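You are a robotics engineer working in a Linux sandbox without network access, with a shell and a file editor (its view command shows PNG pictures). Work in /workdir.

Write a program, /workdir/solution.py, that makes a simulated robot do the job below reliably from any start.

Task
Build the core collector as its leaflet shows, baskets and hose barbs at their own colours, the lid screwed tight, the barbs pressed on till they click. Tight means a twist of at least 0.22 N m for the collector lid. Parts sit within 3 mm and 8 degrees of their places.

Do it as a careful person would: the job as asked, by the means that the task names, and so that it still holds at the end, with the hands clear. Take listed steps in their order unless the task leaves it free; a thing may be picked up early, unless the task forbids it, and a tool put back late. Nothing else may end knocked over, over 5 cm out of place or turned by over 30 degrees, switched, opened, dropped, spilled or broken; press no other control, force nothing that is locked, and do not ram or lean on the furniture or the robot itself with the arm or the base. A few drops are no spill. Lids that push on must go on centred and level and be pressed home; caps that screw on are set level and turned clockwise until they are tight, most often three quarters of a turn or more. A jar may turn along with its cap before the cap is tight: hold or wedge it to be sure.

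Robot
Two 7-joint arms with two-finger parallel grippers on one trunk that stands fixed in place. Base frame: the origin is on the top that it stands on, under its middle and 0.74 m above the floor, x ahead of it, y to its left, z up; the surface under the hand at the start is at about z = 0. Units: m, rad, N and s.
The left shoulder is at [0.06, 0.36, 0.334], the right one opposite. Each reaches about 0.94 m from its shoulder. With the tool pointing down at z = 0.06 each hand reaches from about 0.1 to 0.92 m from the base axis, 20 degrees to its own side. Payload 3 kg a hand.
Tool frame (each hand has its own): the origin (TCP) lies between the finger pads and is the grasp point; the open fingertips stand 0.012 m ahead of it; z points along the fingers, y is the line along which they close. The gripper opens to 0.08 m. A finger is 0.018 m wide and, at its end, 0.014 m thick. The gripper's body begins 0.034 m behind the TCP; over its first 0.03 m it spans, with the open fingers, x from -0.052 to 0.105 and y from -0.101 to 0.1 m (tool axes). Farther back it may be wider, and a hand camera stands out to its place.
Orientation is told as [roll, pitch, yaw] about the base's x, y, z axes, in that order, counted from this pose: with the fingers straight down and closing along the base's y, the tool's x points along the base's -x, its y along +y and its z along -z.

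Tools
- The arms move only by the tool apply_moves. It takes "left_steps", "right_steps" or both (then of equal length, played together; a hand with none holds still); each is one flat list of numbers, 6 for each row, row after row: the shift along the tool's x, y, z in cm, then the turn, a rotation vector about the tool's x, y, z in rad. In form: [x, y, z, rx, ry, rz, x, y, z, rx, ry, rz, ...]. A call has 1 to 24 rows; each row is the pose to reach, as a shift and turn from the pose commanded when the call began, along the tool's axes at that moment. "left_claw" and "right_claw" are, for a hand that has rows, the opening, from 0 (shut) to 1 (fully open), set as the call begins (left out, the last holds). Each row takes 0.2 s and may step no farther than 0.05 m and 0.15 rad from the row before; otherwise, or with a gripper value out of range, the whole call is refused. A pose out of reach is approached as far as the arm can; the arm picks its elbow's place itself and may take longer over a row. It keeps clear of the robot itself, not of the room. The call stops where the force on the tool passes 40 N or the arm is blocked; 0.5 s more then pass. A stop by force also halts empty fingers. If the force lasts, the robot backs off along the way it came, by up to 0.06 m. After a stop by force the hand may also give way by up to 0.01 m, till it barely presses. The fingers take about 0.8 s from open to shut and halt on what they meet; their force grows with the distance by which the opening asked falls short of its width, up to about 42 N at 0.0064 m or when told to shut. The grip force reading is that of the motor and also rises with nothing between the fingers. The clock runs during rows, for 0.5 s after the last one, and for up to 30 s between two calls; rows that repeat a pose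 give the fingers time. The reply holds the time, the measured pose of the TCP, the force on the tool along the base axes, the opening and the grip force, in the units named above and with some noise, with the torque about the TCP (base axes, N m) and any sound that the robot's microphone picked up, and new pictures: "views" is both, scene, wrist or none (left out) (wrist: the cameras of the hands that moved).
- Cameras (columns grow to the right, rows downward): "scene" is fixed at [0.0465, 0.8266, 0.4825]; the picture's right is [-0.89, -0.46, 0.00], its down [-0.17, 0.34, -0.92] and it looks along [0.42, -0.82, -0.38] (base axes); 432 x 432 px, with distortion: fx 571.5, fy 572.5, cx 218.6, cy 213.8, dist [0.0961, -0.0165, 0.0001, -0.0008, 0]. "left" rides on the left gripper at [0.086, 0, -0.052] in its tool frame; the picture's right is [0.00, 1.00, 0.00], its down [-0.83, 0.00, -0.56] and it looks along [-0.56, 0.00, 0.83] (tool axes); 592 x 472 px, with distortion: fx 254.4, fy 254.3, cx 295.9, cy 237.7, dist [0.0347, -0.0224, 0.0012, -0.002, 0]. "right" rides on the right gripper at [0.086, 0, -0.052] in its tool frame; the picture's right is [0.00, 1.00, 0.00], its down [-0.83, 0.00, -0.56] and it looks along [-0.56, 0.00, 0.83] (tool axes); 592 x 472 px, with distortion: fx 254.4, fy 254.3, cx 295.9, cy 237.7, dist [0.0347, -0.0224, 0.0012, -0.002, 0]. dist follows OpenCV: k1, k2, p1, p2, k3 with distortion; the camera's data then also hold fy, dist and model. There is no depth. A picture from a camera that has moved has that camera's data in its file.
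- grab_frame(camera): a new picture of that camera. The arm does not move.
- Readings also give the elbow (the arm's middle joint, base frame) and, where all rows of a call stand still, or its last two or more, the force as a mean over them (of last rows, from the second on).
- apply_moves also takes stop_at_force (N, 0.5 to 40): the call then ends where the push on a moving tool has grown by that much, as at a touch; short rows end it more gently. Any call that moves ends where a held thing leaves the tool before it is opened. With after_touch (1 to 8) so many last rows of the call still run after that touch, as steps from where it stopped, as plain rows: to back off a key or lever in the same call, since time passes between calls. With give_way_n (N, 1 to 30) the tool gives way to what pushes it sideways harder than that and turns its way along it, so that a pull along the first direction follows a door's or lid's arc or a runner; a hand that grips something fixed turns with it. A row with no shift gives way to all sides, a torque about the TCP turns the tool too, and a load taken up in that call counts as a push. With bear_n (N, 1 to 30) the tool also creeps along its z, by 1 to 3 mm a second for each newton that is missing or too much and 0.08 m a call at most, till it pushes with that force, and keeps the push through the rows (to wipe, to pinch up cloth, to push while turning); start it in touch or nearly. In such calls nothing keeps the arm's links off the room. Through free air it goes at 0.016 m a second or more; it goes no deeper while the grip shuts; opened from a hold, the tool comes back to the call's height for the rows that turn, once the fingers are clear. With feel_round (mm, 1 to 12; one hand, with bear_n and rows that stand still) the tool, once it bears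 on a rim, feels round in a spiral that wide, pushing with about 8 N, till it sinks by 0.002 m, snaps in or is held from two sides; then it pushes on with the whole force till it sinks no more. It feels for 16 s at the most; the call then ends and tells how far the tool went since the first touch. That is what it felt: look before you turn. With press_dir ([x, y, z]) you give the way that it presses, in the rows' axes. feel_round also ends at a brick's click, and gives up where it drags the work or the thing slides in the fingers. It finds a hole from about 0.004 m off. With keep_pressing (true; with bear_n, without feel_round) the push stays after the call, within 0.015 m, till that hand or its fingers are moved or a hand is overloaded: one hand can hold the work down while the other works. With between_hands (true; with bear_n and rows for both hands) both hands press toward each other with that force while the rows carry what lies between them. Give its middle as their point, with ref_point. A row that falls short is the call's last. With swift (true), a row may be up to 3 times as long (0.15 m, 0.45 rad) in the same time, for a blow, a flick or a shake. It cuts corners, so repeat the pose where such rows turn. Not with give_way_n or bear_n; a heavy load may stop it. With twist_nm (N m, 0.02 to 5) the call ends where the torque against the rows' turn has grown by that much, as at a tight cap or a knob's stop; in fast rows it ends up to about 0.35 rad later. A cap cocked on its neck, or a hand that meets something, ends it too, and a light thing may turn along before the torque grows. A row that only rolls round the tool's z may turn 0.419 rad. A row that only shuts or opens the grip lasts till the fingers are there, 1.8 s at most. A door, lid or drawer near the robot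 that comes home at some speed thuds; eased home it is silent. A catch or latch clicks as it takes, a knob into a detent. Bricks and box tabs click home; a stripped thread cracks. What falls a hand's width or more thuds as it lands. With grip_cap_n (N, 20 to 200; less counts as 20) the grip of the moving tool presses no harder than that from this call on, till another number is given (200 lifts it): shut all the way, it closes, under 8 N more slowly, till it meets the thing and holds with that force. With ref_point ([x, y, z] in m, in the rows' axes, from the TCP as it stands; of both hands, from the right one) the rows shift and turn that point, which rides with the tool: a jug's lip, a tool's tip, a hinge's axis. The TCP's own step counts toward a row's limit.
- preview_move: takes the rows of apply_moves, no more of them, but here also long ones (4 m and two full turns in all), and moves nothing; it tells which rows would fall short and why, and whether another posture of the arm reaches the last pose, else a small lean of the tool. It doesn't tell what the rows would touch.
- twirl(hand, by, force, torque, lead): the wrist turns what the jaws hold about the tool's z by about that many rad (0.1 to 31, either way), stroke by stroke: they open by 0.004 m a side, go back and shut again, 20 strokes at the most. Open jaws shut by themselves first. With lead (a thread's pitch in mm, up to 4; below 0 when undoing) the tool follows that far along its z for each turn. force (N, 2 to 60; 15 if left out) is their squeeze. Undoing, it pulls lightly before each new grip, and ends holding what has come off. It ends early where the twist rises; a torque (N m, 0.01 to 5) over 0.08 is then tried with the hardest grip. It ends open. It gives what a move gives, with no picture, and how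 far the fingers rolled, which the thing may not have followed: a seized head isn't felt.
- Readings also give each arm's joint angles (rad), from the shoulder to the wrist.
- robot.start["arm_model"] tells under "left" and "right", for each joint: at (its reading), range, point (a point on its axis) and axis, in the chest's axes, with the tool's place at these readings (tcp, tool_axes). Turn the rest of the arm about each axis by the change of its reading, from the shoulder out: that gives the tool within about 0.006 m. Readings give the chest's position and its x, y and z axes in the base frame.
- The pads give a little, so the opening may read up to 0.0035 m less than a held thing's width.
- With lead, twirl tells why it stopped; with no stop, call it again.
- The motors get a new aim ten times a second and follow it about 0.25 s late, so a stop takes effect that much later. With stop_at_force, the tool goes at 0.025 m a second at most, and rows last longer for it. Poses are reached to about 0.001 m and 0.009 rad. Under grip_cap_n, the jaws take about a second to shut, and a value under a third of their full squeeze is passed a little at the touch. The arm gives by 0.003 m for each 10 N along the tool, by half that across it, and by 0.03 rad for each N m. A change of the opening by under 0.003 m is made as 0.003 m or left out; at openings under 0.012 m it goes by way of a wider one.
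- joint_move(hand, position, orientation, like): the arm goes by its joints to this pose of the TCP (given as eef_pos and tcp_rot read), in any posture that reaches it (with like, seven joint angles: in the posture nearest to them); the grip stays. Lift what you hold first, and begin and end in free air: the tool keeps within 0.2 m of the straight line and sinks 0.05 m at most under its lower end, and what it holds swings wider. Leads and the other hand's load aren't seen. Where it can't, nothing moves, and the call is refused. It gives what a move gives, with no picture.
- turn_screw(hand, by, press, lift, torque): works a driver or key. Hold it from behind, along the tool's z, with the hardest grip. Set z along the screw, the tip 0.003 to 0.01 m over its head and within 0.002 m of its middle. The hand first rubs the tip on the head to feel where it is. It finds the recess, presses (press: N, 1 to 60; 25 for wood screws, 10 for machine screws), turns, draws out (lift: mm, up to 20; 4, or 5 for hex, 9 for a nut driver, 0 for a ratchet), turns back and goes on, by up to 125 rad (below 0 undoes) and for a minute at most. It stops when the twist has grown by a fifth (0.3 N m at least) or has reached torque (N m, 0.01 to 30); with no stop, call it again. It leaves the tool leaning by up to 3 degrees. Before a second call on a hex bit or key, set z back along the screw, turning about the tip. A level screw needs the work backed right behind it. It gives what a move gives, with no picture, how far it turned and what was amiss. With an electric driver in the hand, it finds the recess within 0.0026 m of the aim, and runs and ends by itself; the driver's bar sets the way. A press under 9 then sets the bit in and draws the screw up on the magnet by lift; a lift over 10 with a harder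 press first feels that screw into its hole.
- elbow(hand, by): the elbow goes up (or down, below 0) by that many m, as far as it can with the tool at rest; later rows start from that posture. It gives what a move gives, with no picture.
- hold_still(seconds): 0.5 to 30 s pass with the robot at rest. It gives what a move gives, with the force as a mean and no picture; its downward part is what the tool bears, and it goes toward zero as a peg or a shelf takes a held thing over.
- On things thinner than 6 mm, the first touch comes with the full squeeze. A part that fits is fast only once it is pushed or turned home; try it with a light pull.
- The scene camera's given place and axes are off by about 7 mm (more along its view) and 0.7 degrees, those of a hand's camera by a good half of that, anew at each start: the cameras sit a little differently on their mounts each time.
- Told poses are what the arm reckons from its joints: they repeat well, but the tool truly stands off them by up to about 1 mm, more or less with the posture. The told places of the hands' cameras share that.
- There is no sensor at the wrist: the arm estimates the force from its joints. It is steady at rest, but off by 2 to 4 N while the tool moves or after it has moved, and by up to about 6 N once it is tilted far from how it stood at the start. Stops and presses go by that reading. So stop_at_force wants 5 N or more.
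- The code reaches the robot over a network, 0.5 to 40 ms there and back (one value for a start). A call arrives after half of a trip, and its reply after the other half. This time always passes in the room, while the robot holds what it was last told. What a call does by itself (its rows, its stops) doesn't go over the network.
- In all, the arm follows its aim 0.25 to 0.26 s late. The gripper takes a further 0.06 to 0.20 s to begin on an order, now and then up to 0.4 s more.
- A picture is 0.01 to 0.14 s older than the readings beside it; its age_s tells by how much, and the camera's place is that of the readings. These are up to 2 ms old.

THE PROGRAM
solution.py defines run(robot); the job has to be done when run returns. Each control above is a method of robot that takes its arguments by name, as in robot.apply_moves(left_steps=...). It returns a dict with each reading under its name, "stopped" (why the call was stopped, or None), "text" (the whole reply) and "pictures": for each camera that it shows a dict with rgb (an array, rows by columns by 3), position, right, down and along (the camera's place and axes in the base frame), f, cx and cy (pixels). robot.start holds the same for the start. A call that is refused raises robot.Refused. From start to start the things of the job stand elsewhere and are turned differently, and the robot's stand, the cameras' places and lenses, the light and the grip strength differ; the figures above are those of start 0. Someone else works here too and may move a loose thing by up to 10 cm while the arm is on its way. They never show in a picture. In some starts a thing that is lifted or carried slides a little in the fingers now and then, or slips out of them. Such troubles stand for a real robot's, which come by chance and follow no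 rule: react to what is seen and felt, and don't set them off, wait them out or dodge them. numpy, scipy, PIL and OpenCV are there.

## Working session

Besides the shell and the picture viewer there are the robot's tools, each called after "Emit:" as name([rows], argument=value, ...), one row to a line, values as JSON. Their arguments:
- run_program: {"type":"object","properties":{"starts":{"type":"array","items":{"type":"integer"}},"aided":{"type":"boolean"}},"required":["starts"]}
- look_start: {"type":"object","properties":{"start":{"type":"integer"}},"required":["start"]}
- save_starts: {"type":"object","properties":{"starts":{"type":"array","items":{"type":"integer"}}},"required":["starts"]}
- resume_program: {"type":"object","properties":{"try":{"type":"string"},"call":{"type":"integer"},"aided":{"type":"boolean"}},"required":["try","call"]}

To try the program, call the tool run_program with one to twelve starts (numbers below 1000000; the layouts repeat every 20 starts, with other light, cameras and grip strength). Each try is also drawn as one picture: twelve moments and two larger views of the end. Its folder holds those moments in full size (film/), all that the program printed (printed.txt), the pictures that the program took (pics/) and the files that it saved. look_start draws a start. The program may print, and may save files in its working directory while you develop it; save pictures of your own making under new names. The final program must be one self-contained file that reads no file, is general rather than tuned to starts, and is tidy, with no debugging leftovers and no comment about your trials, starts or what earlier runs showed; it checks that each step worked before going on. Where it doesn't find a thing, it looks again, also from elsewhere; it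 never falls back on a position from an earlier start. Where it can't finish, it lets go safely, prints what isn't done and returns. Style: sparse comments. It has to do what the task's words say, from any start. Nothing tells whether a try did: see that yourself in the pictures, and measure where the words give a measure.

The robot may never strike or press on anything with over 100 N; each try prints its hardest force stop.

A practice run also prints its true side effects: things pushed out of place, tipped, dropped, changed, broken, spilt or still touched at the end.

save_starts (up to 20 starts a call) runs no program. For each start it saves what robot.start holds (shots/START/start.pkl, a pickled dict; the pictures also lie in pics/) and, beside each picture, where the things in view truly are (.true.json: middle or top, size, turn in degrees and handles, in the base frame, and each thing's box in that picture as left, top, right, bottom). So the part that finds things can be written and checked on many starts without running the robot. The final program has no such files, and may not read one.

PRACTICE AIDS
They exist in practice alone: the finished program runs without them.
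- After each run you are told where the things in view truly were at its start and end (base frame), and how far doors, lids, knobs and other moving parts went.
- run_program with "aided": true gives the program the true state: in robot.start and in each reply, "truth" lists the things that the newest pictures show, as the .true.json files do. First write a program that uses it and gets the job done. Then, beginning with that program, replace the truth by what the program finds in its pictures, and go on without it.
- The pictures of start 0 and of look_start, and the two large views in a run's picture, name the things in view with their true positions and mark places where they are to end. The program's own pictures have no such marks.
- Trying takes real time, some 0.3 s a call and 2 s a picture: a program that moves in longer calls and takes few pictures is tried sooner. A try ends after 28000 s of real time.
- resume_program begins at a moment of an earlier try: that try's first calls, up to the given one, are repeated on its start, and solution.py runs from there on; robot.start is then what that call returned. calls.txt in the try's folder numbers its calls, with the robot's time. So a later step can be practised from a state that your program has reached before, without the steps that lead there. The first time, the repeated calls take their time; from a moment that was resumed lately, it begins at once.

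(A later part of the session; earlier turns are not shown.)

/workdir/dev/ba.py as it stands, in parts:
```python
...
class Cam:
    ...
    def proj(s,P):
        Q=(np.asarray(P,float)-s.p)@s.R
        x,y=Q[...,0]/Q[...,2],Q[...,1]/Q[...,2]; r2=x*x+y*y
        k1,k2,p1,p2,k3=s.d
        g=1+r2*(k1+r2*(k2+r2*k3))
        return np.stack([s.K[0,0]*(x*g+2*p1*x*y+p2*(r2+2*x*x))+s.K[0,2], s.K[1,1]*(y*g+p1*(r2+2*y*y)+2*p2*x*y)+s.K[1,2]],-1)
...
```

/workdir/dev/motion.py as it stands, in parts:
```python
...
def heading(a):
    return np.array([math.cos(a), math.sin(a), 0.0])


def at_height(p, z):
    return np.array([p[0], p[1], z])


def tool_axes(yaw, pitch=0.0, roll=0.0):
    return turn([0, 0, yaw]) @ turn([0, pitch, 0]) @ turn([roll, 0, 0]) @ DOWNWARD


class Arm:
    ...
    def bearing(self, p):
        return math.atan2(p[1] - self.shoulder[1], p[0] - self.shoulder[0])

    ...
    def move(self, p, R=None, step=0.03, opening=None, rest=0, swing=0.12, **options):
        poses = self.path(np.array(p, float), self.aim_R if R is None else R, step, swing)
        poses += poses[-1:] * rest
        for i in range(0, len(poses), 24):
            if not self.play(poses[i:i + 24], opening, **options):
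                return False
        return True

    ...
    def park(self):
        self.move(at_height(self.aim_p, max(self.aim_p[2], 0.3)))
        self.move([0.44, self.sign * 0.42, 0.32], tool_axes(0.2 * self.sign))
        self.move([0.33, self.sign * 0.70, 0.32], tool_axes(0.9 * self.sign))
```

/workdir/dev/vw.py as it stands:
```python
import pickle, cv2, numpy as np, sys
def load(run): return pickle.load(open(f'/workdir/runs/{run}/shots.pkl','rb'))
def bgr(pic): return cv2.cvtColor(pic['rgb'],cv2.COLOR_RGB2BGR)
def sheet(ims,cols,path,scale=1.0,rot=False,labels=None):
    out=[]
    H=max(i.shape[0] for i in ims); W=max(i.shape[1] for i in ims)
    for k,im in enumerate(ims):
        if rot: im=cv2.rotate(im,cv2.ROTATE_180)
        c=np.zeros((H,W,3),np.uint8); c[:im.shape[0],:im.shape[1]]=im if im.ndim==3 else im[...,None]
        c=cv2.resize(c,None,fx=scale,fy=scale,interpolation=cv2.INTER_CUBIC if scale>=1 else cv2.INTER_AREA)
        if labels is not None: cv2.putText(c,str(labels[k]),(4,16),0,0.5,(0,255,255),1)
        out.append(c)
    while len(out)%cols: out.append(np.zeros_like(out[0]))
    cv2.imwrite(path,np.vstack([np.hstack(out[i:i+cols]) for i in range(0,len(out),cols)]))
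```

View /workdir/v/a.png

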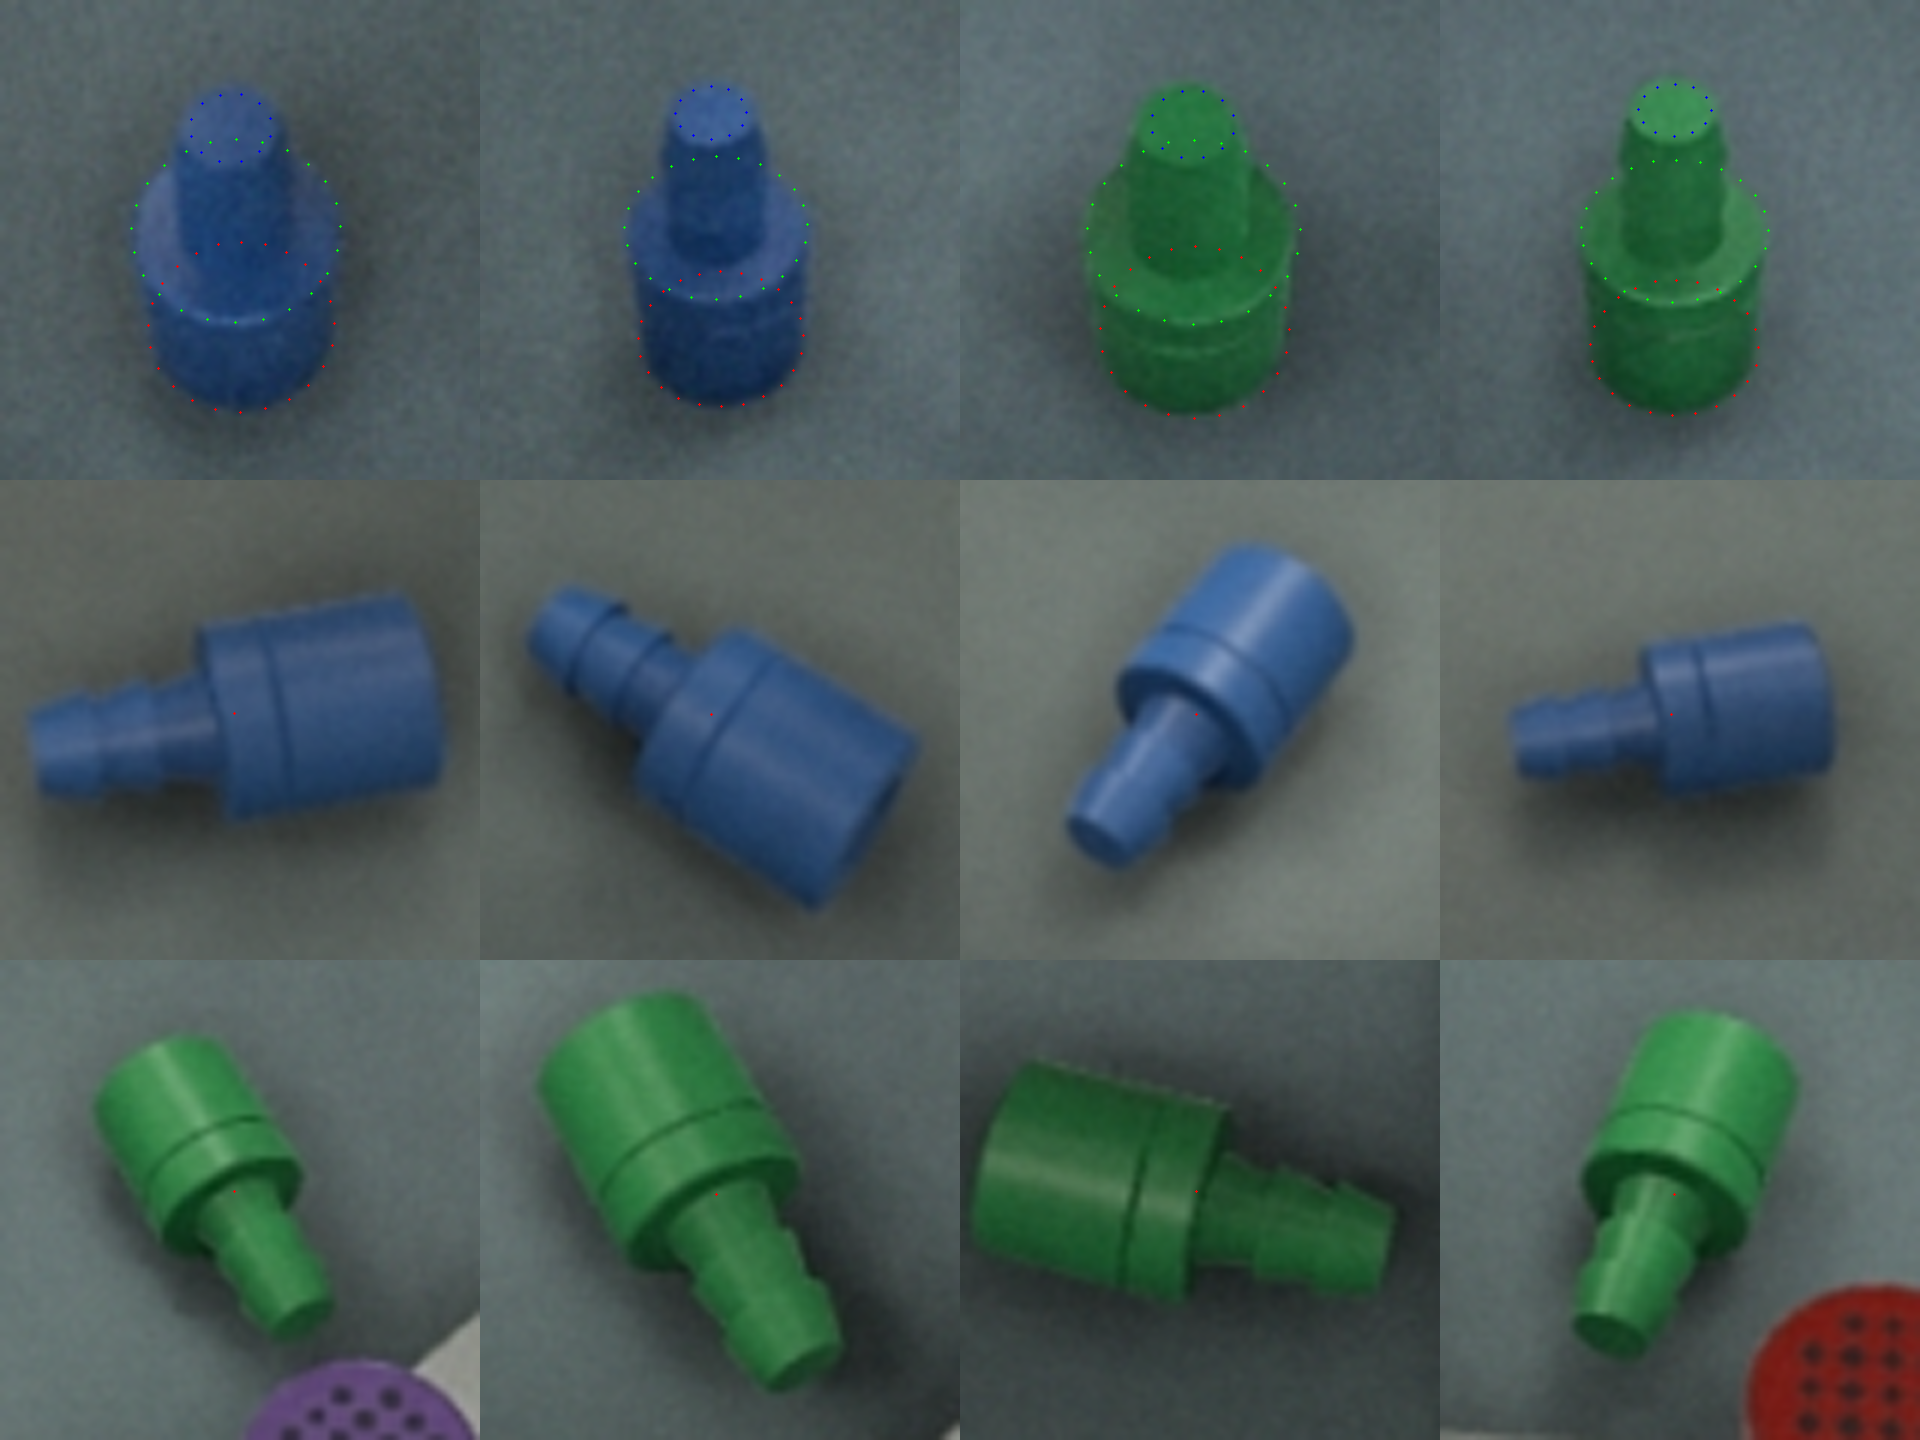

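View /workdir/v/b.png

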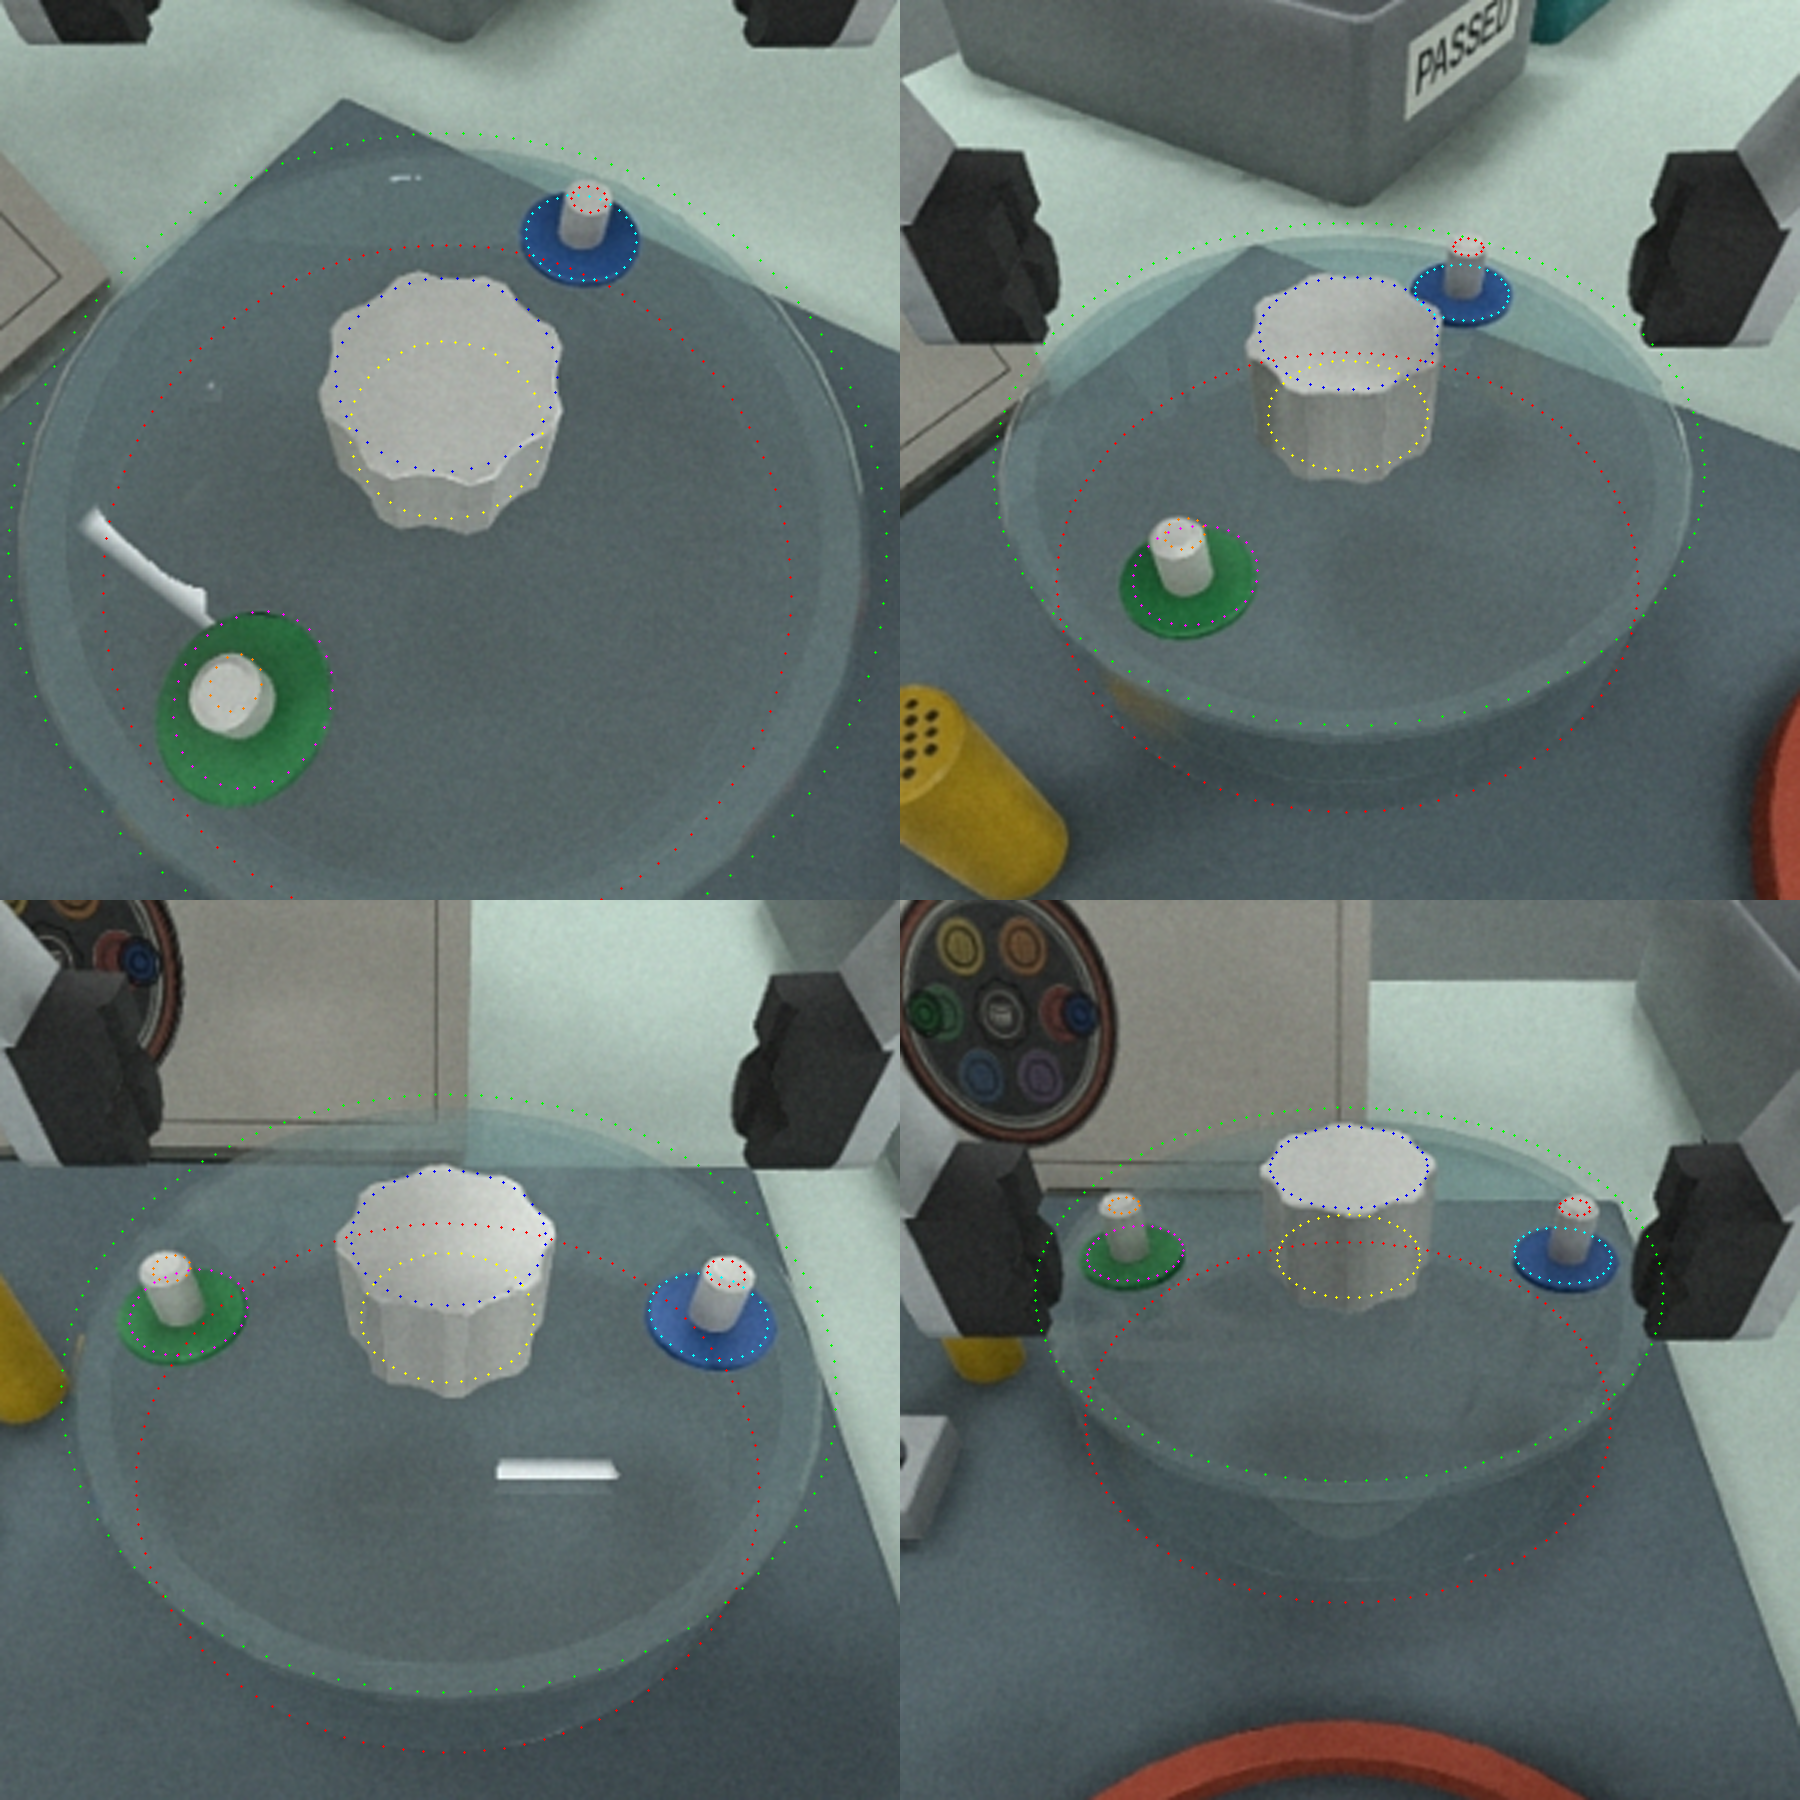

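```bash
cd /workdir/dev; cat > c1.py <<'EOF'
from ba import *
import json
# colour statistics of the parts in the start pictures of the hand cameras
rows={}
for s in range(20):
    d=pickle.load(open(f'../shots/{s}/start.pkl','rb'))
    for c in ('left','right'):
        cam=Cam(d['pictures'][c]); rgb=d['pictures'][c]['rgb'].astype(np.float32)
        hsv=cv2.cvtColor(rgb/255,cv2.COLOR_RGB2HSV)
        for t in json.load(open(f'../shots/{s}/pics/000_{c}.true.json'))['things']:
            n=t['name']
            if not('core basket' in n or 'barb' in n or 'bin' in n): continue
            u=cam.proj(np.array([t['centre']]))[0].astype(int)
            if not(6<u[0]<585 and 6<u[1]<300): continue
            p=hsv[u[1]-5:u[1]+6,u[0]-5:u[0]+6].reshape(-1,3); q=rgb[u[1]-5:u[1]+6,u[0]-5:u[0]+6].reshape(-1,3)
            k=np.argsort(p[:,1])[-40:]
            m=np.median(q[k],0); h=cv2.cvtColor((m/255).reshape(1,1,3).astype(np.float32),cv2.COLOR_RGB2HSV)[0,0]
            rows.setdefault(n,[]).append(np.r_[(h[0]+30)%360-30,h[1:],m])
np.set_printoptions(precision=2,suppress=True,linewidth=200)
for n,v in rows.items():
    v=np.array(v); print('%-22s'%n,len(v),'min',v.min(0)[:3],'med',np.median(v,0),'max',v.max(0)[:3])
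EOF
python3 c1.py
cat > /workdir/dev/e4.py <<'EOF'

import pickle
def run(robot):
    L, R = Arm(robot, "left"), Arm(robot, "right")
    shots = []
    T = {t["name"]: t for t in robot.start["truth"]}
    def snap(a, tag):
        r = robot.grab_frame(camera=a.side)
        T.update({t["name"]: t for t in r["truth"]})
        shots.append((tag, a.side, r["pictures"][a.side], {k: v for k, v in a.reply.items() if k not in ("pictures", "truth")}, dict(T)))
    for a in (L, R):
        a.move(at_height(a.aim_p, max(a.aim_p[2], 0.31)))
    order = sorted((L, R), key=lambda a: a.sign * a.aim_p[1], )
    for a in order:
        a.move([0.40, a.sign * 0.2, 0.31], tool_axes(0, 0.3), rest=1)
    for a in order:
        snap(a, "ov")
    L.park()
    cup = np.array(T["collector cup"]["centre"])
    a = R
    for rel, back, z, pitch in ((-1.2, -0.02, 0.14, 0), (0.3, -0.02, 0.14, 0), (1.8, -0.02, 0.14, 0), (0, 0.0, 0.15, 0.5)):
        yaw = a.bearing(cup) + rel
        a.move(at_height(cup - back * heading(yaw), z), tool_axes(yaw, pitch), rest=1)
        snap(a, "cup")
    pickle.dump(shots, open("shots.pkl", "wb"))
EOF
cd /workdir; cat dev/motion.py dev/e4.py > solution.py
```

```text
orange core basket     11 min [24.1   0.17  0.38] med [ 25.32   0.79   0.61 156.    86.    38.  ] max [40.    0.86  0.75]
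vacuum hose barb       31 min [208.3    0.21   0.32] med [214.79   0.68   0.39  35.    63.5  100.5 ] max [218.     0.78   0.65]
probe hose barb        27 min [131.38   0.57   0.25] med [138.05   0.62   0.38  36.5   97.    53.5 ] max [146.34   0.74   0.46]
yellow sorting bin     20 min [38.6   0.47  0.69] med [ 45.51   0.65   0.87 222.   191.    82.  ] max [54.41  0.73  1.  ]
red core basket        13 min [-2.65  0.14  0.3 ] med [ 2.61  0.69  0.39 99.   33.   30.5 ] max [184.62   0.8    0.6 ]
green core basket      15 min [31.03  0.2   0.25] med [136.96   0.58   0.35  36.    89.5   59.  ] max [147.03   0.66   0.56]
blue core basket       13 min [45.88  0.11  0.29] med [216.18   0.64   0.37  32.5   55.    93.5 ] max [218.37   0.76   0.61]
purple core basket     14 min [168.     0.06   0.25] med [263.52   0.39   0.35  70.5   54.5   88.25] max [275.56   0.49   0.49]
grey sorting bin       18 min [24.    0.01  0.43] med [138.     0.06   0.57 143.5  144.5  143.  ] max [220.8    0.12   0.62]
blue sorting bin       6 min [64.8   0.09  0.54] med [217.08   0.58   0.59  70.75 104.75 149.5 ] max [219.08   0.61   0.66]
yellow core basket     10 min [10.53  0.1   0.29] med [ 44.92   0.71   0.48 117.5  100.    38.5 ] max [196.67   0.85   0.63]
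teal sorting bin       3 min [27.69  0.21  0.12] med [178.03   0.61   0.38  37.    98.    96.  ] max [180.79   0.62   0.49]
```

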